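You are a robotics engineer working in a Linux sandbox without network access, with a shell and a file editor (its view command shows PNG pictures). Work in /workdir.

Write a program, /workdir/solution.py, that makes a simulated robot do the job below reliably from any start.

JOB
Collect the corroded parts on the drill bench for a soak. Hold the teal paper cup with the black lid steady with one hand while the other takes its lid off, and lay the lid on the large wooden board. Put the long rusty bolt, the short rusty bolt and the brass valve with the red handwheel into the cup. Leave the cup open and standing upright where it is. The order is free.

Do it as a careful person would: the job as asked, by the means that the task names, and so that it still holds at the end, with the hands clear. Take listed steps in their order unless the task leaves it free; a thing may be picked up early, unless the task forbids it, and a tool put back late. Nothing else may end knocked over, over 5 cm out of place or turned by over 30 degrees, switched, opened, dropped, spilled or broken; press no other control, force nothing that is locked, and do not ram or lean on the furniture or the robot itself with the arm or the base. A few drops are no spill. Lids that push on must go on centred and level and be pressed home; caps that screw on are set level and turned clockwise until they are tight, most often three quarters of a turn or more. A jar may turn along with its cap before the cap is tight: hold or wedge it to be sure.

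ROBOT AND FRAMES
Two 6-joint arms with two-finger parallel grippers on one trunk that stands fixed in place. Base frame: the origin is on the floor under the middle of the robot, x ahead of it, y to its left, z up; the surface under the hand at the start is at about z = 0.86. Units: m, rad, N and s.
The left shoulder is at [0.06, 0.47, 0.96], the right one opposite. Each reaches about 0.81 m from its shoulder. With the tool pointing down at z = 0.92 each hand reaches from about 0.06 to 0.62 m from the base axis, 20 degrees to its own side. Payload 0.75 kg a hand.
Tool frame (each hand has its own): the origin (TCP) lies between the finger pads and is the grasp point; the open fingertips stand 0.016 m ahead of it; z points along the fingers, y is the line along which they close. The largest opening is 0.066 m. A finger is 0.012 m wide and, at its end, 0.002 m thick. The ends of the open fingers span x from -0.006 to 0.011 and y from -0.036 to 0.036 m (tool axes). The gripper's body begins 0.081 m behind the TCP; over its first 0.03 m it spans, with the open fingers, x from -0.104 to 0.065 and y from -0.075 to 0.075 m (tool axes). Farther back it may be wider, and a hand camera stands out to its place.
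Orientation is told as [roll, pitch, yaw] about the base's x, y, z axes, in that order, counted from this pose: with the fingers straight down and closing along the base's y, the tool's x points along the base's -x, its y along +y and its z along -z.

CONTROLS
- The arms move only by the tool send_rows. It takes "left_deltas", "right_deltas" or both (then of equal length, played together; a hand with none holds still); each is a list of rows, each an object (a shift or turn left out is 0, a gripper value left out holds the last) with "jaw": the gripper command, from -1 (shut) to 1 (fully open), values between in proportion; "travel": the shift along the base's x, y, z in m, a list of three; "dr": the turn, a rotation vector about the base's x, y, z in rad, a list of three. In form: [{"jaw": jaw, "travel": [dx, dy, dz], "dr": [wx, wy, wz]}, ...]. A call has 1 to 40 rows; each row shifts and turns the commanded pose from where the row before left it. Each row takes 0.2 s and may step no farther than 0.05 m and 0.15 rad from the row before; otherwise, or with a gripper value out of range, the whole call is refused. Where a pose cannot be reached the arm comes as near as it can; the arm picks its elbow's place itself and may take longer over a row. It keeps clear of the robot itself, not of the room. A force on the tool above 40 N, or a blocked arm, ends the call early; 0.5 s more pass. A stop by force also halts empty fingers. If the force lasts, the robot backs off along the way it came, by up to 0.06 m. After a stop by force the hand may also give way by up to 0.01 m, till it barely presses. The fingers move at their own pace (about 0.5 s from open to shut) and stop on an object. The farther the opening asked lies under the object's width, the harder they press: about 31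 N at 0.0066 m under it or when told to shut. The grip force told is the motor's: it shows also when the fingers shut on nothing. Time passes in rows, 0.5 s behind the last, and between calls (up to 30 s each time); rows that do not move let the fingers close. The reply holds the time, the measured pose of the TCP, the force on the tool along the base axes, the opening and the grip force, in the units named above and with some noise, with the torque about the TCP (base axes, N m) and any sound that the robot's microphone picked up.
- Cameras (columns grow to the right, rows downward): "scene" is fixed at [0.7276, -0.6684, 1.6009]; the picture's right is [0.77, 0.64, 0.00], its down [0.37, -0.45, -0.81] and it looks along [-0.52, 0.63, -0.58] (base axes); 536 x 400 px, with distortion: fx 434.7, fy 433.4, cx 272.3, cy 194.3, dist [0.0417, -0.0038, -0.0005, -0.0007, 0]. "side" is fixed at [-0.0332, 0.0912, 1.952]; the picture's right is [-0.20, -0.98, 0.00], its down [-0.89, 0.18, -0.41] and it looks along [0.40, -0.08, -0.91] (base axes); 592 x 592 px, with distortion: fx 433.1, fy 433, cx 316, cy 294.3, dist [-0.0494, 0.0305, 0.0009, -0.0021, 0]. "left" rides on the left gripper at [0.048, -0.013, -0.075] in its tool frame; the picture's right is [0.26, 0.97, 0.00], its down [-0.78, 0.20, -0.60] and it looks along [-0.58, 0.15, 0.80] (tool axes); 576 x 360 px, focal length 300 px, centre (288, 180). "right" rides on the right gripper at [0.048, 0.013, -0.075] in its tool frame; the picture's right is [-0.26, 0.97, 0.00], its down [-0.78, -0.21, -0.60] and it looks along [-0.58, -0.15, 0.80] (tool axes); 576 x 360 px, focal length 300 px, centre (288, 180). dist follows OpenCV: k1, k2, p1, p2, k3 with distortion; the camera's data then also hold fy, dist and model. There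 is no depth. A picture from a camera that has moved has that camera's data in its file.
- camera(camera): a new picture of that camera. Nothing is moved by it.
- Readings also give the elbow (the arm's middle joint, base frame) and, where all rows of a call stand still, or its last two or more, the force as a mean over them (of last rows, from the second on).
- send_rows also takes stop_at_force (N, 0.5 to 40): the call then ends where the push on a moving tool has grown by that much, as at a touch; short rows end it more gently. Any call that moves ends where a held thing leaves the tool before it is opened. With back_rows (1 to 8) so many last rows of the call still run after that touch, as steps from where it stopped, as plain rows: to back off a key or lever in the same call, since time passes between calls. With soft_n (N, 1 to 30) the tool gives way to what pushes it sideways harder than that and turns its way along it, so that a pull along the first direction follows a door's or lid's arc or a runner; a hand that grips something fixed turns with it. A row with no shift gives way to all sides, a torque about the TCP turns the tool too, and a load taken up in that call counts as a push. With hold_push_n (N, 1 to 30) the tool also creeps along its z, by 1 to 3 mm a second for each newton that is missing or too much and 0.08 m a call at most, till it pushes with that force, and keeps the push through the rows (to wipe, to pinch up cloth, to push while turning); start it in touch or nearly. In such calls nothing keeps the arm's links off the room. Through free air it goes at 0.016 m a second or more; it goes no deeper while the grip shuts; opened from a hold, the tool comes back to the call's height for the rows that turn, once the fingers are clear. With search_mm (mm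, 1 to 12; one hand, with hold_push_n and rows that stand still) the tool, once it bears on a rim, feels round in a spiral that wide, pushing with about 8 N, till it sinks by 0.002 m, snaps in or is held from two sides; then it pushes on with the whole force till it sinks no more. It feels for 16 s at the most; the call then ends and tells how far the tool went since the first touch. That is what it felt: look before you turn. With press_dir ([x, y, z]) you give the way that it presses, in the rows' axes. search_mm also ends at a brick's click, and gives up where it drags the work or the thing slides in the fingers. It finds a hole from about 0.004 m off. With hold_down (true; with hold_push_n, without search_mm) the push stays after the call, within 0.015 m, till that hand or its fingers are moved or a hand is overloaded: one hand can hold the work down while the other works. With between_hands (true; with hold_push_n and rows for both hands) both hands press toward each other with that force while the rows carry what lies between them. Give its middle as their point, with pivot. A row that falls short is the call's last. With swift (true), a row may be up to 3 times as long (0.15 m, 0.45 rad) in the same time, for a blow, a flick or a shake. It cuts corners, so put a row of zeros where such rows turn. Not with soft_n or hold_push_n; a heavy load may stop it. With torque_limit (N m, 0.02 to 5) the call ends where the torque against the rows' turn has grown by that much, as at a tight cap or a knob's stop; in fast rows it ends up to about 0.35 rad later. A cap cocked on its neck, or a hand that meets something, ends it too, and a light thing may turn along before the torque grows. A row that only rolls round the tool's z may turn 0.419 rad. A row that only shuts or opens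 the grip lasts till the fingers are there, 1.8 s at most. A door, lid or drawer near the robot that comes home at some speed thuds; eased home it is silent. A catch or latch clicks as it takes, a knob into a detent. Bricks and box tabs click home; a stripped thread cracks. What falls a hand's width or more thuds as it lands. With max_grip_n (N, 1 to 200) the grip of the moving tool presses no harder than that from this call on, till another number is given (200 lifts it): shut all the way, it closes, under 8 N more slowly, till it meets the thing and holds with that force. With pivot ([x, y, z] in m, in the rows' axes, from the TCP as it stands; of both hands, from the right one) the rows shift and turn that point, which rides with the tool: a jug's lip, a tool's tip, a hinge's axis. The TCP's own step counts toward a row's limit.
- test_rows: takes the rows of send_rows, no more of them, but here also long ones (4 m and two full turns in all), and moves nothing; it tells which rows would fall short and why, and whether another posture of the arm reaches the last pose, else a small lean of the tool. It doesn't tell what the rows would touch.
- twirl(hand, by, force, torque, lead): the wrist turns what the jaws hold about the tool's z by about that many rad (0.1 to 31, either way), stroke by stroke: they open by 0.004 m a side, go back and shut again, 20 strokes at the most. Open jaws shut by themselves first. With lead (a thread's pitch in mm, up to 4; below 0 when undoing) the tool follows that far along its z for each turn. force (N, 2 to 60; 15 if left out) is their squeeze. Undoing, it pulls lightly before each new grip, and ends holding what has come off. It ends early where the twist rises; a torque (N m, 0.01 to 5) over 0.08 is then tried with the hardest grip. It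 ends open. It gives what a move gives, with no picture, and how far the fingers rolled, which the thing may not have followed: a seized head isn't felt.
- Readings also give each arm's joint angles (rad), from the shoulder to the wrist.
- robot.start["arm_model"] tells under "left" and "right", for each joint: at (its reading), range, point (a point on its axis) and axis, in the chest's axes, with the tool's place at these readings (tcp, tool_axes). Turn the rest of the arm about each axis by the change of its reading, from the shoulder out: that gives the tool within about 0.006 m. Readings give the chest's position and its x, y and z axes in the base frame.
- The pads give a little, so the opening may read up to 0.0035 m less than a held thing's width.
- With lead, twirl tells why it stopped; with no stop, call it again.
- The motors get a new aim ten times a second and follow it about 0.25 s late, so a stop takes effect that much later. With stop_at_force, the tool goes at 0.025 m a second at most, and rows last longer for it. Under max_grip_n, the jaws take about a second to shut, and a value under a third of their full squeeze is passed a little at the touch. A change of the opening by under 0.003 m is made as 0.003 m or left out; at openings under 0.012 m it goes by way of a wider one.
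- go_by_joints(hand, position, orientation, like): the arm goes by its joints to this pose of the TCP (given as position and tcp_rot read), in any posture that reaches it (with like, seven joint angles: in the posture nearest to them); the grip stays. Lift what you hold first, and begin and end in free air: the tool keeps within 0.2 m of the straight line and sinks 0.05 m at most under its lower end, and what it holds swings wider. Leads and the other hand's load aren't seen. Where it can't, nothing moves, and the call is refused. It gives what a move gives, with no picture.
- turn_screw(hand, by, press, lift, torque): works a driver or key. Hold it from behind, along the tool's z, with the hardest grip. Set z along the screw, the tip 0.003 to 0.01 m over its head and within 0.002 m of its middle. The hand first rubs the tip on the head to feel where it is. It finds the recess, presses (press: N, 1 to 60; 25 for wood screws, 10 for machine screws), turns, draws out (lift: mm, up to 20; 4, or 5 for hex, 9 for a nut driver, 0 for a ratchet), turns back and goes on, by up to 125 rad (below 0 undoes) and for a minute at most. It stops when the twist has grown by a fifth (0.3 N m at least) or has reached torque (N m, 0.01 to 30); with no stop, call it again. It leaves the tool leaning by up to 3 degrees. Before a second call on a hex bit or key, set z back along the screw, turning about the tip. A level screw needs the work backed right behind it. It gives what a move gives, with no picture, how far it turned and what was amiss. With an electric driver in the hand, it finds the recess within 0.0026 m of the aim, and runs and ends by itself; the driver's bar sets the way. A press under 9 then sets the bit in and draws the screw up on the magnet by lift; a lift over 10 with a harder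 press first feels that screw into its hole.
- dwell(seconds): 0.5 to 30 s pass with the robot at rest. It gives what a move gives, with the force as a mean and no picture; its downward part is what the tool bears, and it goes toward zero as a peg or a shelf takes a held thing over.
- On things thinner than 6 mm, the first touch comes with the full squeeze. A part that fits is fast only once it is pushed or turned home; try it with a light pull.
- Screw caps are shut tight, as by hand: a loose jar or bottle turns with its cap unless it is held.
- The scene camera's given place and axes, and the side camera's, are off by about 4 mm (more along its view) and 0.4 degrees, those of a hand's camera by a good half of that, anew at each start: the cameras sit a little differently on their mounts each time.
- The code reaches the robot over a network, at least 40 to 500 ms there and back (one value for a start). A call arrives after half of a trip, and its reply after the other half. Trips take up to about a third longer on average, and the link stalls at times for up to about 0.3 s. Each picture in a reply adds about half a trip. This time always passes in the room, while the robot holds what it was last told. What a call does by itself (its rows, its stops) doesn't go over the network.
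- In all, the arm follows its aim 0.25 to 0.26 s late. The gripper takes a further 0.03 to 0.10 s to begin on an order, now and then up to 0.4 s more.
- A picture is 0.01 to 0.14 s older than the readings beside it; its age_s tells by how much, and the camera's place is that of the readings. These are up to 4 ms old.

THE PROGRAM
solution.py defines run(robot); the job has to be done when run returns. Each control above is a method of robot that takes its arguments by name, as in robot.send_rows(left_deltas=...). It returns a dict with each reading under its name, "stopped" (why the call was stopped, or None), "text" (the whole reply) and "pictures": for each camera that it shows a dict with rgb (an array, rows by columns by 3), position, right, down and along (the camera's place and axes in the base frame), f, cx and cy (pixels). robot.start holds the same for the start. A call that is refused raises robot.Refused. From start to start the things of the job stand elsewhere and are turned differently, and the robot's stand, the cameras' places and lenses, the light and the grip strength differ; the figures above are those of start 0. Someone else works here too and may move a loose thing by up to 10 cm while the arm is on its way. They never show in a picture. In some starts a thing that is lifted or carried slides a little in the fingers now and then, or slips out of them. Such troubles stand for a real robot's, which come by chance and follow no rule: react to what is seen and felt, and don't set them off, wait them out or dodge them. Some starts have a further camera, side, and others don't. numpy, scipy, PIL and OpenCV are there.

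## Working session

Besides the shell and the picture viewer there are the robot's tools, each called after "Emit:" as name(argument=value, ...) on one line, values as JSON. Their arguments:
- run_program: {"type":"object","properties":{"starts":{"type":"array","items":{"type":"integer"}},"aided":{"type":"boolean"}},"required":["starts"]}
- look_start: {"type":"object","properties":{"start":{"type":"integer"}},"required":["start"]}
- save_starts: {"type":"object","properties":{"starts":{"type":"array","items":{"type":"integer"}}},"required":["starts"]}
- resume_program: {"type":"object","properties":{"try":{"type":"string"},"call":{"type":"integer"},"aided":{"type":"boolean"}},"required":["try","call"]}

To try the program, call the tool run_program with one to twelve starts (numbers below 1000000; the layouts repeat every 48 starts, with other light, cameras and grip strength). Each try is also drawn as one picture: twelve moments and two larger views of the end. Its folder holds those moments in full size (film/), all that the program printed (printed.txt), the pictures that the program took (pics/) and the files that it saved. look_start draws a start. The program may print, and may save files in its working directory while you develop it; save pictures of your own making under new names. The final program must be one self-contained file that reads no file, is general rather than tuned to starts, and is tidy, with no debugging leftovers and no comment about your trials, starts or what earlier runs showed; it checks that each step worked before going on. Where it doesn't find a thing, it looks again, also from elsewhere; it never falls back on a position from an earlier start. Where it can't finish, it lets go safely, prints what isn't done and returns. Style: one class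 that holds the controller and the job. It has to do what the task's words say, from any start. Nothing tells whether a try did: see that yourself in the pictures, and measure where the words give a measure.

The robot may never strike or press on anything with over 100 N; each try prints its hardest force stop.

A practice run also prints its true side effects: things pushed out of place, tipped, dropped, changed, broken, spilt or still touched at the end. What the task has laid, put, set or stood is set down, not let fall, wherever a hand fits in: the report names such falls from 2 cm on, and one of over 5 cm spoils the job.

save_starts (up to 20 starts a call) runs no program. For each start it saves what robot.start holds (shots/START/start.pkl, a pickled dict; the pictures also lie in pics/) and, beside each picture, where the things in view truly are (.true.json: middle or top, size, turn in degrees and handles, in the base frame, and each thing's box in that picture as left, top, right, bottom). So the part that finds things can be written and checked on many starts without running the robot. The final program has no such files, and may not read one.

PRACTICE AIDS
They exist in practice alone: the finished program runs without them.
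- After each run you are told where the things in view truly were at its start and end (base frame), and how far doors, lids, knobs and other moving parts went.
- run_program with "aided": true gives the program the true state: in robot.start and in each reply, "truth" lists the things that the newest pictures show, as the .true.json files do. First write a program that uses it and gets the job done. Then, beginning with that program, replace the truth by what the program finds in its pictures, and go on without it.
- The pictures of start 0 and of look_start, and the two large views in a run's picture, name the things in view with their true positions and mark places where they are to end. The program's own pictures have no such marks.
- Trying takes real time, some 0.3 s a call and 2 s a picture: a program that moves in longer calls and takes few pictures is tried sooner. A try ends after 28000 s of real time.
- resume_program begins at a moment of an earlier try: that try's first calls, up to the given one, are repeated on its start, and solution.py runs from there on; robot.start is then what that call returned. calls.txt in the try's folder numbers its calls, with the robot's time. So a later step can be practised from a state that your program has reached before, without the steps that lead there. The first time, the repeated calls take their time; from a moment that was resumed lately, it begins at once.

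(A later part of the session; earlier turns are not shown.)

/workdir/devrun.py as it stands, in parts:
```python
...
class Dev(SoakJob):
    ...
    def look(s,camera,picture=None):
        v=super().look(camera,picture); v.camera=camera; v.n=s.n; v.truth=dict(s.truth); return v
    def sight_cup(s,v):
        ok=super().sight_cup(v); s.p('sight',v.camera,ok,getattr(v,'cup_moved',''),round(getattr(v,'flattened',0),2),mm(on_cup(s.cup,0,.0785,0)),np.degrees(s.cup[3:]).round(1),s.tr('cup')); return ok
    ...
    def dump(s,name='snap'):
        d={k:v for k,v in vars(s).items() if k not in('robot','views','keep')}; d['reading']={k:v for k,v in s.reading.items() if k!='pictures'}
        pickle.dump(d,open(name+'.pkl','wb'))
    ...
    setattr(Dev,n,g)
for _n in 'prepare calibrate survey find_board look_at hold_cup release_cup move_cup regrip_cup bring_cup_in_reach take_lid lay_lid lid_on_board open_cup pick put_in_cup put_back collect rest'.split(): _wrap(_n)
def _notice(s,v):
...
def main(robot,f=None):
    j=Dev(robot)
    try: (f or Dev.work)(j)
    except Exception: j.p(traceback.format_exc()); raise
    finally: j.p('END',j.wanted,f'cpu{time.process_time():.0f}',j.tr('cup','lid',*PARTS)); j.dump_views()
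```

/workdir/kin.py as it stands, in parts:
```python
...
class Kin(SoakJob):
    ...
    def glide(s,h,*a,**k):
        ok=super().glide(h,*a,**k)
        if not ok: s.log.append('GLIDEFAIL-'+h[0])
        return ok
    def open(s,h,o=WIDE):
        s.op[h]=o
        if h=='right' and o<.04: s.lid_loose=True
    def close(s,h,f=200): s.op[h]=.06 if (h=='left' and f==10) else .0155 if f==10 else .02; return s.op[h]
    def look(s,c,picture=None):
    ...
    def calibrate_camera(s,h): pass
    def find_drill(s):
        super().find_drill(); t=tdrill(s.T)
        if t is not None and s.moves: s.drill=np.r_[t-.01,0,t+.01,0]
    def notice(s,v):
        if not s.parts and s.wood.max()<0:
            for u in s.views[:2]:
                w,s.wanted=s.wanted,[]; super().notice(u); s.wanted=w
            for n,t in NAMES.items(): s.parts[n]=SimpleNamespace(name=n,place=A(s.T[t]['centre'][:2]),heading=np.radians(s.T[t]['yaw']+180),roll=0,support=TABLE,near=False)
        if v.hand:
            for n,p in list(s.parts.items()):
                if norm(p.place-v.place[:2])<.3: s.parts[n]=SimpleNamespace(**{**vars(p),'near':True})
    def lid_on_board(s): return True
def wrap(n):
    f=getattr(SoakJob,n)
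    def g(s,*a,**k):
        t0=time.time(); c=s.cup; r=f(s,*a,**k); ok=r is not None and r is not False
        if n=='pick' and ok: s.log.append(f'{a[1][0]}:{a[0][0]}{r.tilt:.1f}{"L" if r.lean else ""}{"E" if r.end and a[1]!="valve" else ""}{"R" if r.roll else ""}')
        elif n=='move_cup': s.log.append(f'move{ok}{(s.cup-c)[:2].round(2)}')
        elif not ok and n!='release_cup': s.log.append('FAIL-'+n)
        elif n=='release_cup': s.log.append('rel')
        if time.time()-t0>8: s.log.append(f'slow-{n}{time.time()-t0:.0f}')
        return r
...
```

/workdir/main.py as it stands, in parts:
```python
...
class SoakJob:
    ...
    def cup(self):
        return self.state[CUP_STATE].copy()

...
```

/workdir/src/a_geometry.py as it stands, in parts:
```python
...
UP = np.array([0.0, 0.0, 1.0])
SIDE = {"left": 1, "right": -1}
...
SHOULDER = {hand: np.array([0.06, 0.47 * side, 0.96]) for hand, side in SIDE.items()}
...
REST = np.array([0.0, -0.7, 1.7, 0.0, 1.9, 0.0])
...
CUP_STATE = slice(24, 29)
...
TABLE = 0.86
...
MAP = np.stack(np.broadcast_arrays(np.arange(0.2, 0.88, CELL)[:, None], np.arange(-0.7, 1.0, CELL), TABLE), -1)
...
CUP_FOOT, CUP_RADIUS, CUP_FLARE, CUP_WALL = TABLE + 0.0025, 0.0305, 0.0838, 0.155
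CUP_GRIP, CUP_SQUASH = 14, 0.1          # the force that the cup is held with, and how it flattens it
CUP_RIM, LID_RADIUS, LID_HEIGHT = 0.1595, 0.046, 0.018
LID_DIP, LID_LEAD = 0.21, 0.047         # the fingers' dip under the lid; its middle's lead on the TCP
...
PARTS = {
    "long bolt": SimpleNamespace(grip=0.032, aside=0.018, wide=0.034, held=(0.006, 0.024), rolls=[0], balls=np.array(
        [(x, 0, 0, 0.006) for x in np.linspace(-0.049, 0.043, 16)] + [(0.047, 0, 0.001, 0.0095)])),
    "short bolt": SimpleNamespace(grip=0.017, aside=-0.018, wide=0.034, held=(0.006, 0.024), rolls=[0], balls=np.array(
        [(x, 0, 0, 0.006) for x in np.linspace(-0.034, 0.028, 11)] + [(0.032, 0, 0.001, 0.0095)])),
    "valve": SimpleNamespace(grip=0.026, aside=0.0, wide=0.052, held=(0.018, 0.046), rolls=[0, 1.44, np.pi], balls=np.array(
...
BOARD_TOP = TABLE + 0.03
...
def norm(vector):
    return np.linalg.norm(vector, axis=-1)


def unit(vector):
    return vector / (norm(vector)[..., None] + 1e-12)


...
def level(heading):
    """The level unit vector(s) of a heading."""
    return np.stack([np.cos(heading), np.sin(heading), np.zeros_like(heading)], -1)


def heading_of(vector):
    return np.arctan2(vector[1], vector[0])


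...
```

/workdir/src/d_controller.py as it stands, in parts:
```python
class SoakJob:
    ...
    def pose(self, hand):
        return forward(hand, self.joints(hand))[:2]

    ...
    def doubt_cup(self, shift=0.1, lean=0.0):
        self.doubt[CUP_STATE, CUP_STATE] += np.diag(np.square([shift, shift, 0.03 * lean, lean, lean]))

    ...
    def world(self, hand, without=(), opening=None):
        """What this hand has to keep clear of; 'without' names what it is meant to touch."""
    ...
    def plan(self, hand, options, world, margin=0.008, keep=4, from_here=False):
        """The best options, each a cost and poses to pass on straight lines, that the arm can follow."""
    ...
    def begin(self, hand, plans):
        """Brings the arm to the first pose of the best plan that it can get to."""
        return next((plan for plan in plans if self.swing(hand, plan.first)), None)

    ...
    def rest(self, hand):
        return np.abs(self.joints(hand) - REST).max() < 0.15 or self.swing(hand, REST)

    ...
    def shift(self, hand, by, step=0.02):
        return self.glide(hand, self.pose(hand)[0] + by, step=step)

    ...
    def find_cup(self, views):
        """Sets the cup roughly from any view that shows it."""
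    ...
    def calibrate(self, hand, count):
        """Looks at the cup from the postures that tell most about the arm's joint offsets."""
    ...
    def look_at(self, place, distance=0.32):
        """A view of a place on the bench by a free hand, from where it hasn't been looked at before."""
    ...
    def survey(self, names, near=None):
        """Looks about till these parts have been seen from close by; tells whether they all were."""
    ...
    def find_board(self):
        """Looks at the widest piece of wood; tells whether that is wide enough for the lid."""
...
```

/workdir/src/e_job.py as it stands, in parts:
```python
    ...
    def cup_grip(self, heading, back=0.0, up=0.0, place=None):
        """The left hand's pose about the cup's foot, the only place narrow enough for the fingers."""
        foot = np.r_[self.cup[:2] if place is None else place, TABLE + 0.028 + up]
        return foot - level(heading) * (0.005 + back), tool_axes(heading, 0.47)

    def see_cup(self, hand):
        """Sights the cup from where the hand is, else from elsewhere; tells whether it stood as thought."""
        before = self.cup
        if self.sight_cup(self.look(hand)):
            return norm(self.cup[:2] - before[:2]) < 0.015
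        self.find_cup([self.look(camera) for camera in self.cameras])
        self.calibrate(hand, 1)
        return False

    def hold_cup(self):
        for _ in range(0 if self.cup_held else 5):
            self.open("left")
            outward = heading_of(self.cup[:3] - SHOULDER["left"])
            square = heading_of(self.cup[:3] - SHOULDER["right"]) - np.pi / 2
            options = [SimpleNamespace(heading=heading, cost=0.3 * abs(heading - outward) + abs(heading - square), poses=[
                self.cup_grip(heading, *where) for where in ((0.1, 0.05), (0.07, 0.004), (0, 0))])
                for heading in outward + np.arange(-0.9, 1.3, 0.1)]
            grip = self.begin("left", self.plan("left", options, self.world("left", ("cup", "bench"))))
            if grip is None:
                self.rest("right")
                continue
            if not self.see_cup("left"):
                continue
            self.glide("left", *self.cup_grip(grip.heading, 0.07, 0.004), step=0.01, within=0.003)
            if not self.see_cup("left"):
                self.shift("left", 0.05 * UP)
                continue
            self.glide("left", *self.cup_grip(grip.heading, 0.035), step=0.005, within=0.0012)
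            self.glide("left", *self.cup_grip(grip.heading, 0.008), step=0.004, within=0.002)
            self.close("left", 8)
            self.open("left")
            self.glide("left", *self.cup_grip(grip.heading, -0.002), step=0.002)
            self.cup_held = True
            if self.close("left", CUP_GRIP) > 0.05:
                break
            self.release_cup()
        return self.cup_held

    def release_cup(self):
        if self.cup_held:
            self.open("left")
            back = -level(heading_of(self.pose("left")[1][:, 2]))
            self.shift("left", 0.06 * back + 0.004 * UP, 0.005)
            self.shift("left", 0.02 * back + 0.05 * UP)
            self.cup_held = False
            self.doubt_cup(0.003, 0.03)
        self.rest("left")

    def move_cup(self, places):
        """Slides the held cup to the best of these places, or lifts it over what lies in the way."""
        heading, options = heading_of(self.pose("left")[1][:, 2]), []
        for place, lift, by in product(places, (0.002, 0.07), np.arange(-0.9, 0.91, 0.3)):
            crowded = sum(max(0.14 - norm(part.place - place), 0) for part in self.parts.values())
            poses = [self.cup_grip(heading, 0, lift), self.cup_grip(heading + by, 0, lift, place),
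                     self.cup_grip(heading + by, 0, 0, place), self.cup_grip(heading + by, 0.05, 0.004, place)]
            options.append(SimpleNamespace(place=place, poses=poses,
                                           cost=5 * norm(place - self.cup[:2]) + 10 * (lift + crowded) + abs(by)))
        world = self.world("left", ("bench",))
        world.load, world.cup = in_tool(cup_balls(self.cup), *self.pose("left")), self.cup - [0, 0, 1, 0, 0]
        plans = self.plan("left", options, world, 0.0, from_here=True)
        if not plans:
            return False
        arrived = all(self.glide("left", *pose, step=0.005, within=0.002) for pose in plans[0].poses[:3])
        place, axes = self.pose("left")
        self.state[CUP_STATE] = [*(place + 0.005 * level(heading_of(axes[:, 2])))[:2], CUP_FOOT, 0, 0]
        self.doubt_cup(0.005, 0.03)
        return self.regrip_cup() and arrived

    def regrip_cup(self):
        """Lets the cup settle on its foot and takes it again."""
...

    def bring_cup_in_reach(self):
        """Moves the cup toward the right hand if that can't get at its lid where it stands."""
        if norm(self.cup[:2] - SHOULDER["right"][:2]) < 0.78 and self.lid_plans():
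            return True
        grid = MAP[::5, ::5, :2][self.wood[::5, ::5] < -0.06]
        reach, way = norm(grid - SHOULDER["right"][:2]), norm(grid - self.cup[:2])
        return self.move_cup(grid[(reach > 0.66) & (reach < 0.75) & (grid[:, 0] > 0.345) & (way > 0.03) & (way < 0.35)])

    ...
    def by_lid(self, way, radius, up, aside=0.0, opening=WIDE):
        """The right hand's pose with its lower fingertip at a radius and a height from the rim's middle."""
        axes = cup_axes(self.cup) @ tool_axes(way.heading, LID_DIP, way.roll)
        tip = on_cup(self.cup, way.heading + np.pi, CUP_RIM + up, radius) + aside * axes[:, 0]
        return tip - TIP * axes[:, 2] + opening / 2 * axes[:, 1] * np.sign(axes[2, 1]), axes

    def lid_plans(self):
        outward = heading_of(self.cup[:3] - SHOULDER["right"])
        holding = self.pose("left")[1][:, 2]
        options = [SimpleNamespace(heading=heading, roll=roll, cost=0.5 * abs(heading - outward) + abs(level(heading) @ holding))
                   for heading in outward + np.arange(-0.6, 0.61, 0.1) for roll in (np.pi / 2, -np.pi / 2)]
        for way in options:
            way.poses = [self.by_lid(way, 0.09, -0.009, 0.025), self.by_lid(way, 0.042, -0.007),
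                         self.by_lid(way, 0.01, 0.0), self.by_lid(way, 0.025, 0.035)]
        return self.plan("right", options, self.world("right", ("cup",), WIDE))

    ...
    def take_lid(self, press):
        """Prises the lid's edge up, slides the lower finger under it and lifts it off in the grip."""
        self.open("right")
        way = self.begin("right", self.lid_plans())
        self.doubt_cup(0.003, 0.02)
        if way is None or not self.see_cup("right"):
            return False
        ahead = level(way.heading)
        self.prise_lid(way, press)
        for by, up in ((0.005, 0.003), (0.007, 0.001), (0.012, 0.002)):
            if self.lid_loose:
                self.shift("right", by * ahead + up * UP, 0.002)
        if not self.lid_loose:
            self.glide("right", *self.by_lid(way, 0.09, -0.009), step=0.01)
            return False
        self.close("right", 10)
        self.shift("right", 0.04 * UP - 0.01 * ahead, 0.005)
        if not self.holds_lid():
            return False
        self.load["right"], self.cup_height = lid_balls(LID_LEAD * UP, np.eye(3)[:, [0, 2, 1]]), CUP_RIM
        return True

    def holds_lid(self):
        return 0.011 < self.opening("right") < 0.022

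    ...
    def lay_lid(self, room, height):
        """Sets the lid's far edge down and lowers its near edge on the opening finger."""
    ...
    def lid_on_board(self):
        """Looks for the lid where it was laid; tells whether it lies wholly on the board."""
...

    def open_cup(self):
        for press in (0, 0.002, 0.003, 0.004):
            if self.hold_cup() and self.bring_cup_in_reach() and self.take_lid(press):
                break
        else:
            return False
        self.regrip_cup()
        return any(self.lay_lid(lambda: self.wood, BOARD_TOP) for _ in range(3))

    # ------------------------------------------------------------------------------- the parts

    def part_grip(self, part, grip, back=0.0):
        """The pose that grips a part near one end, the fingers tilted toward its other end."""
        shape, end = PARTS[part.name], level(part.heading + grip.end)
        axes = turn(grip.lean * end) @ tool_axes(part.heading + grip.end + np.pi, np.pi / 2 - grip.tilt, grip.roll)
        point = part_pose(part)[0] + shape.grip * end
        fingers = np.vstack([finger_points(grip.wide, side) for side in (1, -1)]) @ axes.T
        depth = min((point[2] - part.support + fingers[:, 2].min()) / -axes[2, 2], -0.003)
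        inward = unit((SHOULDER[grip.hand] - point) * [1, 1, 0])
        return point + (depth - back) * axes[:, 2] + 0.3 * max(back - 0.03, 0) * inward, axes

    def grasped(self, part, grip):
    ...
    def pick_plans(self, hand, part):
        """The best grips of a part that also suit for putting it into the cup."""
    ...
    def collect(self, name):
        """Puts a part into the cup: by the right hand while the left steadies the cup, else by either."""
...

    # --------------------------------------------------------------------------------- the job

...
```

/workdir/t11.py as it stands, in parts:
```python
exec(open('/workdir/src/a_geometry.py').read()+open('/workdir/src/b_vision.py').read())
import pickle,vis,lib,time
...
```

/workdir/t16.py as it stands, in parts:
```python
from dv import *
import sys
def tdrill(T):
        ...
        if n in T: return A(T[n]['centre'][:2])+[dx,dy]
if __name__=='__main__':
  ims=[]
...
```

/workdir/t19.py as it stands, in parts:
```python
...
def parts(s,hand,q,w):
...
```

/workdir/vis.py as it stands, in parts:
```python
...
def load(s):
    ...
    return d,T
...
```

```bash
cd /workdir && for r in $(ls -d runs/* | tail -2); do echo $r; cut -c1-170 $r/log.txt | sed 's/ L \[.*\] / /'; done
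```

```text
runs/031_start0
 49    68  open None tip r301.5 b121 z161.1 0.0659 0.1 cup[369,180,941]y-114t0 lid[369,180,1032]y-114t0 0.0659
 49    68  plan None
 53    75  <rest(right) True from 49 
 54    76  open None tip r301.6 b121 z161.2 0.0659 0.0 cup[369,180,941]y-114t0 lid[369,180,1032]y-114t0 0.0659
 54    76  plan None
 55    78  open None tip r301.6 b121 z161.2 0.0659 0.0 cup[369,180,941]y-114t0 lid[369,180,1032]y-114t0 0.0659
 55    78  plan None
 56    80  open None tip r301.6 b121 z161.3 0.0659 0.1 cup[369,180,941]y-114t0 lid[369,180,1032]y-114t0 0.0659
 56    80  plan None
 57    82  open None tip r301.6 b121 z161.3 0.0659 0.1 cup[369,180,941]y-114t0 lid[369,180,1032]y-114t0 0.0659
 57    82  plan None
 57    82 <hold_cup() False from 48 cup[369,180,941]y-114t0 lid[369,180,1032]y-114t0
 57    82 Traceback (most recent call last):
  File "/workdir/devrun.py", line 79, in main
    try: (f or Dev.work)(j)
         ~~~~~~~~~~~~~~~^^^
  File "solution.py", line 5, in f
    j.hold_cup()
    ~~~~~~~~~~^^
  File "/workdir/devrun.py", line 59, in g
    if n in('hold_cup','bring_cup_in_reach','open_cup','collect') and s.n>n0: s.dump(f'snap{s.n}')
                                                                              ~~~~~~^^^^^^^^^^^^^^
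  File "/workdir/devrun.py", line 37, in dump
    pickle.dump(d,open(name+'.pkl','wb'))
    ~~~~~~~~~~~^^^^^^^^^^^^^^^^^^^^^^^^^^
AttributeError: Can't get local object 'verbose.<locals>.w'

 57    82 END ['long bolt', 'short bolt', 'valve'] cpu3 cup[369,180,941]y-114t0 lid[369,180,1032]y-114t0 long bolt[371,-6,868]y-19t3 short bolt[361,-186,868]y-65t4 valve[
runs/032_start3
 42    70  open None tip r480.3 b103 z160.8 0.066 0.1 cup[325,34,941]y58t0 lid[325,34,1032]y58t0 0.066
 42    70  plan None
 46    78  <rest(right) True from 42 
 47    79  open None tip r480.3 b103 z161.0 0.066 0.1 cup[325,34,941]y58t0 lid[325,34,1032]y58t0 0.066
 47    79  plan None
 48    81  open None tip r480.3 b103 z161.0 0.066 0.1 cup[325,34,941]y58t0 lid[325,34,1032]y58t0 0.066
 48    81  plan None
 49    83  open None tip r480.4 b103 z161.0 0.066 0.0 cup[325,34,941]y58t0 lid[325,34,1032]y58t0 0.066
 49    83  plan None
 50    85  open None tip r480.4 b103 z161.1 0.066 0.0 cup[325,34,941]y58t0 lid[325,34,1032]y58t0 0.066
 50    85  plan None
 50    85 <hold_cup() False from 41 cup[325,34,941]y58t0 lid[325,34,1032]y58t0
 50    85 Traceback (most recent call last):
  File "/workdir/devrun.py", line 79, in main
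    try: (f or Dev.work)(j)
         ~~~~~~~~~~~~~~~^^^
  File "solution.py", line 5, in f
    j.hold_cup()
    ~~~~~~~~~~^^
  File "/workdir/devrun.py", line 59, in g
    if n in('hold_cup','bring_cup_in_reach','open_cup','collect') and s.n>n0: s.dump(f'snap{s.n}')
                                                                              ~~~~~~^^^^^^^^^^^^^^
  File "/workdir/devrun.py", line 37, in dump
    pickle.dump(d,open(name+'.pkl','wb'))
    ~~~~~~~~~~~^^^^^^^^^^^^^^^^^^^^^^^^^^
AttributeError: Can't get local object 'verbose.<locals>.w'

 50    85 END ['long bolt', 'short bolt', 'valve'] cpu3 cup[325,34,941]y58t0 lid[325,34,1032]y58t0 long bolt[397,-165,868]y163t3 short bolt[436,-261,868]y-69t4 valve[299,
```

```bash
cd /workdir && python - <<'E'
s=open('devrun.py').read()
s=s.replace("if k not in('robot','views','keep')}","if k not in('robot','views','keep') and not callable(v)}")
open('devrun.py','w').write(s)
s=open('src/e_job.py').read()
s=s.replace('''self.plan("left", options, self.world("left", ("cup", "bench"))))''','''self.plan("left", options, self.world("left", ("cup", "bench")), 0.004))''')
open('src/e_job.py','w').write(s)
s=open('kin.py').read()
s=s.replace(".06 if (h=='left' and f==10) else",".06 if (h=='left' and f<100) else")
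s=s.replace("        elif n=='move_cup'","        elif n in('hold_cup','take_lid') and ok: s.log.append(n[0]+f\"{np.degrees(heading_of(s.pose('left' if n[0]=='h' else 'right')[1][:,2])):.0f}\")\n        elif n=='move_cup'")
open('kin.py','w').write(s)
E
(python kin.py 0 3 10 17 20 > k0.txt &  python kin.py 24 28 35 37 44 > k1.txt; wait); cat k0.txt k1.txt
```

```text
0 t28 d11.7 w0.076 [] h-26 h-26 t82 l:r0.2 s:r0.2 v:r0.2 rel
3 t35 d11.1 w0.080 [] h-30 h-30 t74 l:r0.2E s:r0.2 v:r0.2 rel
10 t18 d11.2 w0.076 [] h-27 h-27 moveTrue[ 0.01 -0.16] t75 l:r0.2LE s:r0.2E v:r0.2 h-27 moveTrue[-0.01  0.16] rel
17 t11 d13.7 w0.078 [] h-1 h-1 moveTrue[-0.04 -0.18] t90 rel l:r0.5E s:r0.2 v:r0.2 h-38 moveTrue[0.04 0.18] rel
20 t21 d11.6 w0.080 [] h-33 h-33 moveTrue[-0.01 -0.04] t46 l:r0.2E s:r0.2 v:r0.2 h-33 moveTrue[0.01 0.04] rel
24 t16 d12.7 w0.078 [] h-30 h-30 t71 l:r0.0R s:r0.2 v:r0.2 relTraceback (most recent call last):
  File "/workdir/kin.py", line 61, in <module>
    j=Kin(n); t0=time.time(); j.work(); print(n,f't{time.time()-t0:.0f} d{j.dist:.1f} w{j.wood.max():.3f}',j.wanted,' '.join(j.log),flush=True)
                              ~~~~~~^^
  File "/workdir/main.py", line 1438, in work
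    if not self.prepare() or not self.hold_cup():
           ~~~~~~~~~~~~^^
  File "/workdir/main.py", line 1421, in prepare
    if self.find_cup(views):
       ~~~~~~~~~~~~~^^^^^^^
  File "/workdir/main.py", line 982, in find_cup
    for view in views for guess in cup_guesses(view)]
                                   ~~~~~~~~~~~^^^^^^
  File "/workdir/main.py", line 405, in cup_guesses
    _, _, stats, middles = cv2.connectedComponentsWithStats(view.teal.astype(np.uint8))
                                                            ^^^^^^^^^
AttributeError: 'types.SimpleNamespace' object has no attribute 'teal'
```

Emit:
resume_program(try="026_start0", call=48, aided=true)

```text
start 0: the program ran to its end; ended at 129 s after 41 calls; force stops 0; side effects: coffee cup is still touched; coffee cup/cap is still touched; picture: runs/033_start0/film.png
truly, at the start (base frame, m): paper coffee cup middle [0.369, 0.18, 0.941], turned -114.0 degrees; long rusty bolt middle [0.371, -0.006, 0.868], turned -19.0 degrees; short rusty bolt middle [0.361, -0.186, 0.868], turned -65.0 degrees; tarnished brass valve middle [0.513, -0.227, 0.888], turned -69.0 degrees; drill vise screw middle [0.453, 0.455, 1.07], turned to -0.0 degrees (shut 0.0, open 2520.0); drill vise jaw middle [0.53, 0.455, 1.069], slid to -0.0 (shut 0.0, open 0.028); drill press switch middle [0.52, 0.455, 1.331], turned to -0.0 degrees (shut 0.0, open 50.0); drill press chuck middle [0.585, 0.455, 1.212], turned to 0.0 degrees (shut 0.0, open 360.0); drill press table middle [0.59, 0.455, 1.041], slid to 0.06 (shut 0.0, open 0.08); drill press quill middle [0.585, 0.455, 1.303], slid to -0.0 (shut 0.0, open 0.07); cup lid middle [0.369, 0.18, 1.032], turned -114.0 degrees; drill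 press feed lever middle [0.62, 0.369, 1.33], turned to -0.0 degrees (shut 0.0, open 160.0); pine block middle [0.59, -0.4, 0.875], turned 0.0 degrees; table crank middle [0.72, 0.383, 1.068], turned to -0.0 degrees (shut -2160.0, open 720.0)
truly, at the end (base frame, m): paper coffee cup middle [0.382, 0.172, 0.941], turned -116.0 degrees; long rusty bolt middle [0.371, -0.006, 0.868], turned -19.0 degrees; short rusty bolt middle [0.361, -0.186, 0.868], turned -65.0 degrees; tarnished brass valve middle [0.513, -0.227, 0.888], turned -69.0 degrees; cup lid middle [0.384, 0.18, 1.08], turned -118.0 degrees; drill vise screw middle [0.453, 0.455, 1.07], turned to -0.0 degrees (shut 0.0, open 2520.0); spring clamp middle [0.296, -0.105, 0.711], turned 0.0 degrees; drill vise jaw middle [0.53, 0.455, 1.069], slid to -0.0 (shut 0.0, open 0.028); drill press table middle [0.59, 0.455, 1.041], slid to 0.06 (shut 0.0, open 0.08); oak board middle [0.65, -0.1, 0.875], turned 0.0 degrees; drill press chuck middle [0.585, 0.455, 1.212], turned to 0.0 degrees (shut 0.0, open 360.0); drill press feed lever middle [0.62, 0.369, 1.33], turned to -0.0 degrees (shut 0.0, open 160.0); drill press switch middle [0.52, 0.455, 1.331], turned to -0.0 degrees (shut 0.0, open 50.0); table crank middle [0.72, 0.383, 1.068], turned to -0.0 degrees (shut -2160.0, open 720.0); drill press quill middle [0.585, 0.455, 1.303], slid to -0.0 (shut 0.0, open 0.07)
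truly, parts that move: drill vise screw turns from 0 (shut) to 2520 (open) degrees: -0 at the start, -0 to -0 on the way, -0 at the end; drill vise jaw slides from 0 (shut) to 28 (open) mm: -0 at the start, -0 to -0 on the way, -0 at the end; drill press switch turns from 0 (shut) to 50 (open) degrees: -0 at the start, -0 to -0 on the way, -0 at the end; drill press chuck turns from 0 (shut) to 360 (open) degrees: 0 at the start, 0 to 0 on the way, 0 at the end; drill press table slides from 0 (shut) to 80 (open) mm: 60 at the start, 60 to 60 on the way, 60 at the end; drill press quill slides from 0 (shut) to 70 (open) mm: -0 at the start, -0 to -0 on the way, -0 at the end; drill press feed lever turns from 0 (shut) to 160 (open) degrees: -0 at the start, -0 to -0 on the way, -0 at the end; table crank turns from -2160 (shut) to 720 (open) degrees: -0 at the start, -0 to -0 on the way, -0 at the end
```

Emit:
resume_program(try="026_start3", call=41, aided=true)

```text
start 3: the program ran to its end; ended at 141 s after 45 calls; force stops 0; side effects: coffee cup is still touched; coffee cup/cap is still touched; picture: runs/034_start3/film.png
truly, at the start (base frame, m): paper coffee cup middle [0.325, 0.034, 0.941], turned 58.0 degrees; long rusty bolt middle [0.397, -0.165, 0.868], turned 163.0 degrees; short rusty bolt middle [0.436, -0.261, 0.868], turned -69.0 degrees; tarnished brass valve middle [0.299, -0.414, 0.888], turned 77.0 degrees; drill vise screw middle [0.403, 0.455, 1.07], turned to -0.0 degrees (shut 0.0, open 2520.0); drill vise jaw middle [0.48, 0.455, 1.069], slid to -0.0 (shut 0.0, open 0.028); drill press chuck middle [0.535, 0.455, 1.212], turned to 0.0 degrees (shut 0.0, open 360.0); drill press switch middle [0.47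, 0.455, 1.331], turned to -0.0 degrees (shut 0.0, open 50.0); drill press table middle [0.54, 0.455, 1.041], slid to 0.06 (shut 0.0, open 0.08); drill press quill middle [0.535, 0.455, 1.303], slid to -0.0 (shut 0.0, open 0.07); cup lid middle [0.325, 0.034, 1.032], turned 58.0 degrees; drill press feed lever middle [0.57, 0.369, 1.33], turned to -0.0 degrees (shut 0.0, open 160.0); table crank middle [0.67, 0.383, 1.068], turned to -0.0 degrees (shut -2160.0, open 720.0)
truly, at the end (base frame, m): paper coffee cup middle [0.335, 0.026, 0.941], turned 58.0 degrees; long rusty bolt middle [0.397, -0.165, 0.868], turned 163.0 degrees; short rusty bolt middle [0.436, -0.261, 0.868], turned -69.0 degrees; tarnished brass valve middle [0.299, -0.414, 0.888], turned 77.0 degrees; cup lid middle [0.34, 0.035, 1.077], turned 62.0 degrees; oak board middle [0.6, -0.1, 0.875], turned 0.0 degrees; spring clamp middle [0.246, -0.23, 0.711], turned 0.0 degrees
truly, parts that move: drill vise screw turns from 0 (shut) to 2520 (open) degrees: -0 at the start, -0 to -0 on the way, -0 at the end; drill vise jaw slides from 0 (shut) to 28 (open) mm: -0 at the start, -0 to -0 on the way, -0 at the end; drill press chuck turns from 0 (shut) to 360 (open) degrees: 0 at the start, 0 to 0 on the way, 0 at the end; drill press switch turns from 0 (shut) to 50 (open) degrees: -0 at the start, -0 to -0 on the way, -0 at the end; drill press table slides from 0 (shut) to 80 (open) mm: 60 at the start, 60 to 60 on the way, 60 at the end; drill press quill slides from 0 (shut) to 70 (open) mm: -0 at the start, -0 to -0 on the way, -0 at the end; drill press feed lever turns from 0 (shut) to 160 (open) degrees: -0 at the start, -0 to -0 on the way, -0 at the end; table crank turns from -2160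 (shut) to 720 (open) degrees: -0 at the start, -0 to -0 on the way, -0 at the end
```

```bash
cd /workdir && for r in $(ls -d runs/* | tail -2); do echo $r; cut -c1-170 $r/log.txt | sed 's/ L \[.*\] / /'; done
```

```text
runs/033_start0
 49    68  open None tip r301.9 b121 z161.1 0.0659 0.1 cup[369,180,941]y-114t0 lid[369,180,1032]y-114t0 0.0659
 53    74  plan {'heading': -26}
 54    74  sight left True False 1.0 [372,179,940] [-0.1 -0. ] cup[369,180,941]y-114t0
 55    77  glide True tip r67.9 b127 z-137.2 0.0659 0.0 cup[369,180,941]y-114t0 lid[369,180,1032]y-114t0 0.0659
 56    77  sight left True False 1.0 [372,179,940] [-0.1 -0. ] cup[369,180,941]y-114t0
 60    83  glide True tip r41.7 b102 z-141.8 0.0659 0.0 cup[369,180,941]y-114t0 lid[369,180,1032]y-114t0 0.0659
 61    85  glide True tip r32.0 b61 z-140.0 0.0659 0.1 cup[372,178,941]y-115t0 lid[372,177,1032]y-115t0 0.0659
 63    88  closed l [361,183,888] F [-4.  4.  2.] op 0.0618 5.6 cup[372,177,941]y-115t0 lid[372,177,1032]y-115t0
 63    88  close 0.0618 tip r30.0 b59 z-140.3 0.0618 5.6 cup[372,177,941]y-115t0 lid[372,177,1032]y-115t0 0.0618
 64    90  open None tip r32.0 b59 z-140.3 0.0659 0.5 cup[372,177,941]y-115t0 lid[372,177,1032]y-115t0 0.0659
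 65    92  glide True tip r33.7 b44 z-140.3 0.0659 0.3 cup[380,173,941]y-116t0 lid[380,174,1032]y-116t0 0.0659
 67    95  closed l [370,178,888] F [-6.  4.  3.] op 0.0589 13.8 cup[381,172,941]y-116t0 lid[381,172,1032]y-116t0
 67    95  close 0.0589 tip r31.0 b38 z-140.4 0.0589 13.8 cup[381,172,941]y-116t0 lid[381,172,1032]y-116t0 0.0589
 67    95 <hold_cup() True from 48 cup[381,172,941]y-116t0 lid[381,172,1032]y-116t0
 68    96  open None tip r431.4 b-64 z52.2 0.0659 0.0 cup[381,172,941]y-116t0 lid[381,172,1032]y-116t0 0.0586
 70   100  plan {'heading': 82, 'roll': 90}
 71   100  sight right True False 1.19 [383,170,941] [-0.3 -0.3] cup[381,172,941]y-116t0
 73   103  glide True tip r55.8 b-99 z-9.8 0.0659 0.1 cup[382,172,941]y-116t0 lid[382,172,1032]y-116t0 0.0586
 74   105  glide True tip r41.9 b-98 z-5.6 0.0659 0.1 cup[382,172,941]y-116t0 lid[382,172,1032]y-116t0 0.0586
 75   106  open None tip r40.9 b-98 z-1.4 0.0579 0.1 cup[382,172,941]y-116t0 lid[382,172,1032]y-116t0 0.0586
 76   108  open None tip r40.2 b-98 z0.5 0.0541 0.0 cup[382,172,941]y-116t0 lid[382,172,1032]y-116t0 0.0586
 77   109  open None tip r39.5 b-98 z2.0 0.0502 0.4 cup[382,172,941]y-116t0 lid[382,172,1032]y-116t0 0.0586
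 78   110  open None tip r38.8 b-98 z2.4 0.0464 1.0 cup[382,172,941]y-116t0 lid[382,173,1032]y-116t0 0.0586
 79   112  NOTE send_rows None ['heard: pop']
 79   112  open None tip r38.2 b-98 z3.4 0.0422 0.1 cup[382,172,941]y-116t0 lid[382,174,1032]y-116t2 0.0586
 80   113  open None tip r37.3 b-98 z7.1 0.0342 0.1 cup[382,172,941]y-116t0 lid[382,173,1035]y-116t4 0.0586
 81   114  glide True tip r33.1 b-98 z8.2 0.0342 0.0 cup[382,172,941]y-116t0 lid[382,174,1036]y-117t5 0.0586
 82   116  glide True tip r26.2 b-98 z8.8 0.0342 0.0 cup[382,172,941]y-116t0 lid[384,180,1034]y-117t8 0.0586
 83   118  glide True tip r14.5 b-99 z9.9 0.0342 0.0 cup[382,172,941]y-116t0 lid[385,186,1035]y-118t10 0.0586
 85   122  closed r [379,145,1052] F [-4. -8.  2.] op 0.0157 8.5 cup[382,172,941]y-116t0 lid[386,190,1039]y-118t16
 85   122  close 0.0157 tip r11.4 b-99 z19.2 0.0157 8.5 cup[382,172,941]y-116t0 lid[386,190,1039]y-118t16 0.0586
 86   125  glide True tip r21.1 b-100 z56.0 0.0157 8.2 cup[382,172,941]y-116t0 lid[384,181,1076]y-118t17 0.0586
 86   125 <take_lid(0) True from 67 cup[382,172,941]y-116t0 lid[384,181,1076]y-118t17
 87   126  open None tip r35.0 b63 z-139.8 0.0659 0.1 cup[382,172,941]y-116t0 lid[384,181,1077]y-118t17 0.0659
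 89   129  closed l [371,178,889] F [-2.  4.  1.] op 0.0592 13.4 cup[382,172,941]y-116t0 lid[384,180,1080]y-118t16
 89   129  close 0.0592 tip r31.7 b63 z-139.8 0.0592 13.4 cup[382,172,941]y-116t0 lid[384,180,1080]y-118t16 0.0592
 89   129 <regrip_cup() True from 86 cup[382,172,941]y-116t0 lid[384,180,1080]y-118t16
 89   129 END ['long bolt', 'short bolt', 'valve'] cpu3 cup[382,172,941]y-116t0 lid[384,180,1080]y-118t16 long bolt[371,-6,868]y-19t3 short bolt[361,-186,868]y-65t4 valve
runs/034_start3
 42    70  open None tip r480.3 b103 z160.8 0.066 0.1 cup[325,34,941]y58t0 lid[325,34,1032]y58t0 0.066
 47    78  plan {'heading': -30}
 48    78  sight left True False 1.0 [320,35,941] [0. 0.] cup[325,34,941]y58t0
 49    81  glide True tip r69.0 b122 z-138.1 0.066 0.1 cup[325,34,941]y58t0 lid[325,34,1032]y58t0 0.066
 50    81  sight left True False 1.0 [320,35,941] [0. 0.] cup[325,34,941]y58t0
 53    87  glide True tip r41.2 b97 z-140.0 0.066 0.0 cup[325,34,941]y58t0 lid[325,34,1032]y58t0 0.066
 54    89  glide True tip r32.8 b-121 z-141.9 0.066 0.0 cup[325,34,941]y58t0 lid[325,34,1032]y58t0 0.066
 56    92  closed l [309,42,888] F [-4. 12.  5.] op 0.0615 6.7 cup[326,34,941]y58t0 lid[326,34,1032]y58t0
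 56    92  close 0.0615 tip r30.7 b-118 z-141.5 0.0615 6.7 cup[326,34,941]y58t0 lid[326,34,1032]y58t0 0.0615
 57    94  open None tip r33.1 b-118 z-141.2 0.066 0.2 cup[326,34,941]y58t0 lid[326,34,1032]y58t0 0.066
 58    96  glide True tip r35.1 b-104 z-141.0 0.066 0.0 cup[333,29,941]y58t0 lid[333,29,1032]y58t0 0.066
 60    99  closed l [317,35,888] F [-4.  9.  4.] op 0.0595 11.7 cup[334,28,941]y58t0 lid[334,28,1032]y58t0
 60    99  close 0.0595 tip r33.0 b-101 z-140.9 0.0595 11.7 cup[334,28,941]y58t0 lid[334,28,1032]y58t0 0.0595
 60    99 <hold_cup() True from 41 cup[334,28,941]y58t0 lid[334,28,1032]y58t0
 61   100  open None tip r252.0 b-47 z68.7 0.066 0.1 cup[334,28,941]y58t0 lid[334,28,1032]y58t0 0.0595
 64   105  plan {'heading': 51, 'roll': -90}
 65   105  sight right True False 1.08 [328,28,941] [-0.   0.1] cup[334,27,941]y58t0
 67   109  glide True tip r56.0 b-129 z-7.9 0.066 0.1 cup[335,27,941]y58t0 lid[335,27,1032]y58t0 0.0595
 71   114  glide True tip r42.7 b-128 z-6.0 0.066 0.0 cup[335,26,941]y58t0 lid[335,27,1032]y58t0 0.0595
 72   116  open None tip r42.4 b-128 z-1.6 0.058 0.1 cup[335,26,941]y58t0 lid[335,27,1032]y58t0 0.0594
 73   117  open None tip r43.4 b-127 z-1.9 0.054 0.1 cup[335,26,941]y58t0 lid[335,27,1032]y58t0 0.0594
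 74   119  open None tip r43.0 b-129 z0.8 0.0499 0.0 cup[335,26,941]y58t0 lid[335,27,1032]y58t0 0.0594
 75   120  open None tip r42.7 b-128 z2.6 0.0464 0.2 cup[335,26,941]y58t0 lid[336,26,1032]y58t0 0.0594
 76   122  NOTE send_rows None ['heard: pop']
 76   122  open None tip r42.4 b-129 z5.1 0.0424 0.2 cup[335,26,941]y58t0 lid[336,27,1032]y58t3 0.0594
 77   123  open None tip r41.7 b-129 z8.9 0.0343 0.1 cup[335,26,941]y58t0 lid[336,27,1036]y58t5 0.0594
 78   125  glide True tip r37.6 b-129 z12.5 0.0343 0.0 cup[335,26,941]y58t0 lid[339,30,1035]y58t9 0.0594
 79   127  glide True tip r31.2 b-130 z11.9 0.0343 0.1 cup[335,26,941]y58t0 lid[341,34,1035]y58t9 0.0594
 80   129  glide True tip r19.1 b-129 z13.2 0.0343 0.1 cup[335,26,941]y58t0 lid[346,39,1035]y60t12 0.0594
 82   134  closed r [309,5,1055] F [-4. -8. -0.] op 0.0153 9.6 cup[335,26,941]y58t0 lid[347,41,1039]y61t21
 82   134  close 0.0153 tip r16.2 b-130 z22.5 0.0153 9.6 cup[335,26,941]y58t0 lid[347,41,1039]y61t21 0.0592
 83   136  glide True tip r25.7 b-130 z57.2 0.0151 10.0 cup[335,26,941]y58t0 lid[341,34,1075]y61t19 0.0592
 83   136 <take_lid(0) True from 60 cup[335,26,941]y58t0 lid[341,34,1075]y61t19
 84   138  open None tip r33.8 b-116 z-141.4 0.066 0.0 cup[335,26,941]y57t0 lid[340,35,1075]y62t19 0.066
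 86   141  closed l [318,34,888] F [-1. -0.  3.] op 0.0592 10.7 cup[335,26,941]y58t0 lid[340,35,1077]y62t18
 86   141  close 0.0592 tip r30.2 b-115 z-141.6 0.0592 10.7 cup[335,26,941]y58t0 lid[340,35,1077]y62t18 0.0592
 86   141 <regrip_cup() True from 83 cup[335,26,941]y58t0 lid[340,35,1077]y62t18
 86   141 END ['long bolt', 'short bolt', 'valve'] cpu3 cup[335,26,941]y58t0 lid[340,35,1077]y62t18 long bolt[397,-165,868]y163t3 short bolt[436,-261,868]y-69t4 valve[299
```

```bash
cd /workdir && python - <<'E'
s=open('src/e_job.py').read()
s=s.replace("level(heading) * (0.005 + back)","level(heading) * (CUP_LEAD + back)")
a=s.index('    def hold_cup(self)'); b=s.index('    def move_cup(self')
s=s[:a]+'''    def hold_cup(self):
        """Grips the cup so that the fingers close along the line on which the right hand will push."""
        for _ in range(0 if self.cup_held else 6):
            self.open("left")
            outward = heading_of(self.cup[:3] - SHOULDER["left"])
            square = heading_of(self.cup[:3] - SHOULDER["right"]) - np.pi / 2
            options = [SimpleNamespace(heading=heading, cost=0.3 * abs(heading - outward) + abs(heading - square),
                                       poses=[self.cup_grip(heading, *at) for at in ((0.09, 0.05), (0.06, 0.004), (0, 0))])
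                       for heading in outward + np.arange(-0.9, 1.3, 0.1)]
            grip = self.begin("left", self.plan("left", options, self.world("left", ("cup", "bench")), 0.004))
            if grip is None:
                self.rest("right")
                continue
            for back, up, within in ((0.06, 0.004, 0.003), (0.03, 0, 0.0012), (-0.002, 0, 0.002)):
                if not self.see_cup("left"):
                    break
                self.glide("left", *self.cup_grip(grip.heading, back, up), step=0.005, within=within)
            else:
                self.cup_held = True
                if self.grip_cup():
                    break
                self.release_cup()
        return self.cup_held

    def grip_cup(self):
        """Shuts the left hand on the cup, which centres it between the fingers."""
        if self.close("left", CUP_GRIP) < 0.045:
            return False
        place, axes = self.pose("left")
        self.state[CUP_STATE] = [*(place + CUP_LEAD * level(heading_of(axes[:, 2])))[:2], CUP_FOOT, 0, 0]
        self.doubt_cup(0.003, 0.02)
        return True

    def regrip_cup(self):
        """Lets the cup settle on its foot and takes it again."""
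        self.open("left")
        return self.grip_cup()

    def release_cup(self):
        """Lets go of the cup and rests the hand; tells whether the cup was seen to stay upright."""
        upright = False
        if self.cup_held:
            self.open("left")
            back = -level(heading_of(self.pose("left")[1][:, 2]))
            self.shift("left", 0.06 * back + 0.004 * UP, 0.005)
            self.shift("left", 0.02 * back + 0.05 * UP)
            self.cup_held = False
            self.doubt_cup(0.003, 0.03)
            upright = self.sight_cup(self.look("left")) and norm(self.cup[3:]) < 0.1
        self.rest("left")
        return upright

'''+s[b:]
a=s.index('        place, axes = self.pose("left")\n        self.state[CUP_STATE] = [*(place + 0.005'); b=s.index('    def bring_cup_in_reach')
s=s[:a]+'''        return self.regrip_cup() and arrived

'''+s[b:]
s=s.replace('''        self.find_cup([self.look(camera) for camera in self.cameras])
        self.calibrate(hand, 1)
        return False
''','''        self.find_cup([self.look(camera) for camera in self.cameras])
        self.calibrate(hand, 1)
        return False
''')
s=s.replace("((0.005, 0.003), (0.007, 0.001), (0.012, 0.002))","((0.005, 0.002), (0.007, 0.001), (0.017, 0.002))")
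s=s.replace('''        self.open("right")
        way = self.begin("right", self.lid_plans())
        self.doubt_cup(0.003, 0.02)
''','''        self.open("right")
        way = self.begin("right", self.lid_plans())
''')
s=s.replace("self.by_lid(way, 0.01, 0.0), self.by_lid(way, 0.025, 0.035)","self.by_lid(way, 0.006, -0.004), self.by_lid(way, 0.02, 0.035)")
a=s.index('    def open_cup(self)'); b=s.index('    # ------------------------------------------------------------------------------- the parts')
s=s[:a]+'''    def open_cup(self):
        """Takes the lid off and lays it on the board, or else on the bench; tells whether the cup is open."""
        for press in (0, 0.001, 0.002, 0.003, 0.004, 0.005):
            if self.bring_cup_in_reach() and self.take_lid(press) or self.lid_loose or not self.regrip_cup():
                break
        if self.load["right"] is None:
            return False
        for room, height in 3 * [(lambda: self.wood, BOARD_TOP)] + [(self.bare_bench, TABLE)]:
            if self.holds_lid() and self.lay_lid(room, height):
                return True
        if not self.holds_lid():
            self.load["right"] = None
        return self.load["right"] is None

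    def bare_bench(self):
        """How far each cell of the map lies inside the free part of the bench."""
        things = [self.cup[:2]] + [part.place for part in self.parts.values()]
        return np.min([-self.wood, MAP[..., 0] - 0.3, 0.3 - np.abs(MAP[..., 1] + 0.15)]
                      + [norm(MAP[..., :2] - place) - 0.06 for place in things], axis=0)

'''+s[b:]
a=s.index('    # --------------------------------------------------------------------------------- the job')
s=s[:a]+'''    def look_for_strays(self):
        """Looks over the bench and beside the cup; a part that is seen there is wanted again."""
        missing, self.wanted = self.wanted, list(PARTS)
        self.survey([])
        self.look_at(self.cup[:2] + 0.1 * unit(SHOULDER["right"][:2] - self.cup[:2]))
        for part in list(self.parts.values()):
            if not part.near:
                self.look_at(part.place)
        self.parts = {name: part for name, part in self.parts.items() if part.near}
        self.wanted = [name for name in PARTS if name in missing or name in self.parts]

    def fill_cup(self):
        for _ in range(3):
            for name in list(self.wanted):
                self.collect(name)
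            self.look_for_strays()
            if not self.parts:
                break

    # --------------------------------------------------------------------------------- the job

    def prepare(self):
        """Finds the cup and the drill, calibrates both arms and surveys the bench."""
        views = [self.look(camera, self.reading["pictures"][camera]) for camera in self.cameras + list(SIDE)]
        for swing in (0, 0.5, 0.9, None):
            self.find_drill()
            if self.find_cup(views):
                break
            if swing is None:
                return False
            for hand in SIDE:
                self.swing(hand, REST - [swing * SIDE[hand], 0, 0, 0, 0, 0])
            views = [self.look(camera) for camera in self.cameras + list(SIDE)]
        for hand in SIDE:
            self.find_drill()
            if not self.calibrate(hand, 4):
                return False
            self.calibrate_camera(hand)
            self.rest("left")
        self.find_drill()
        self.survey(self.wanted)
        return self.find_board()

    def leave_cup(self):
        """Stands the cup back if it had to be moved and clears the hands; tells whether it stands as it stood."""
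        self.rest("right")
        if self.cup_home is None or not self.hold_cup():
            self.rest("left")
            return False
        if norm(self.cup[:2] - self.cup_home) > 0.015:
            self.move_cup([self.cup_home])
        return self.release_cup() and norm(self.cup[:2] - self.cup_home) < 0.03

    def work(self):
        is_open = lid_laid = False
        if self.prepare() and self.hold_cup():
            self.cup_home = self.cup[:2]
            is_open = self.open_cup()
        if is_open:
            self.fill_cup()
            lid_laid = self.lid_on_board()
        steps = {"opening the cup": is_open, "laying the lid on the board": lid_laid,
                 **{f"putting the {name} into the cup": name not in self.wanted for name in PARTS},
                 "leaving the cup upright in its place": self.leave_cup()}
        undone = [step for step, done in steps.items() if not done]
        print("Not done, or not seen to be: " + "; ".join(undone) if undone else "The job is done.")
'''
open('src/e_job.py','w').write(s)
s=open('src/a_geometry.py').read()
s=s.replace("CUP_RIM, LID_RADIUS, LID_HEIGHT =","CUP_LEAD = 0.014                        # how far the held cup's axis lies ahead of the TCP\nCUP_RIM, LID_RADIUS, LID_HEIGHT =")
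s=s.replace("CUP_GRIP, CUP_SQUASH = 14, 0.1 ","CUP_GRIP, CUP_SQUASH = 14, 0.11")
open('src/a_geometry.py','w').write(s)
s=open('devrun.py').read()
s=s.replace("put_back collect rest'","put_back collect rest look_for_strays leave_cup'")
open('devrun.py','w').write(s)
s=open('kin.py').read()
s=s.replace("    def lid_on_board(s): return True","    def lid_on_board(s): return True\n    def look_for_strays(s): pass")
s=s.replace("if not s.parts and s.wood.max()<0:","if not s.parts and s.wood.max()<0 and s.wanted:")
open('kin.py','w').write(s)
E
cat > solution.py <<'E'
import sys; sys.path.insert(0,'/workdir')
import devrun
def run(robot): devrun.main(robot)
E
(python kin.py 0 17 > k0.txt &  python kin.py 35 37 > k1.txt; wait); cat k0.txt k1.txt
```

```text
The job is done.
0 t19 d11.6 w0.076 [] h-26 t82 l:r0.2 s:r0.2 v:r0.2 h-26 rel
The job is done.
17 t12 d13.6 w0.078 [] h-1 moveTrue[-0.04 -0.18] t90 rel l:r0.5E s:r0.2 v:r0.2 h-38 moveTrue[0.04 0.18] rel
The job is done.
35 t21 d11.0 w0.064 [] h-30 t72 l:r0.2L s:r0.5 v:r0.2 h-30 rel
The job is done.
37 t19 d16.8 w0.080 [] h-25 moveTrue[-0.05 -0.18] t30 rel l:l0.5E rel s:l0.2ER rel v:r0.2 h-23 moveTrue[0.05 0.18] rel
```

```bash
cd /workdir && python - <<'E'
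s=open('src/e_job.py').read()
s=s.replace('''        """Lets go of the cup and rests the hand; tells whether the cup was seen to stay upright."""
        upright = False
        if self.cup_held:''','''        """Lets go of the cup, backs away and looks how it stands."""
        if self.cup_held:''')
s=s.replace('''            upright = self.sight_cup(self.look("left")) and norm(self.cup[3:]) < 0.1
        self.rest("left")
        return upright
''','''            self.sight_cup(self.look("left"))
''')
s=s.replace('''                self.release_cup()
                if not self.pick_plans(hand, self.parts[name]):''','''                self.release_cup()
                self.rest("left")
                if not self.pick_plans(hand, self.parts[name]):''')
a=s.index('    def leave_cup(self)'); b=s.index('    def work(self)')
s=s[:a]+'''    def leave_cup(self):
        """Stands the cup back if it had to be moved and clears the hands; tells whether it stands as it stood."""
        self.rest("right")
        stands = self.cup_home is not None
        if stands and norm(self.cup[:2] - self.cup_home) > 0.015 and self.hold_cup():
            self.move_cup([self.cup_home])
        self.release_cup()
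        stands = stands and (self.sight_cup(self.look("left")) or self.calibrate("left", 1))
        self.rest("left")
        return stands and norm(self.cup[3:]) < 0.1 and norm(self.cup[:2] - self.cup_home) < 0.03

'''+s[b:]
open('src/e_job.py','w').write(s)
E
```

```text
(no output)
```

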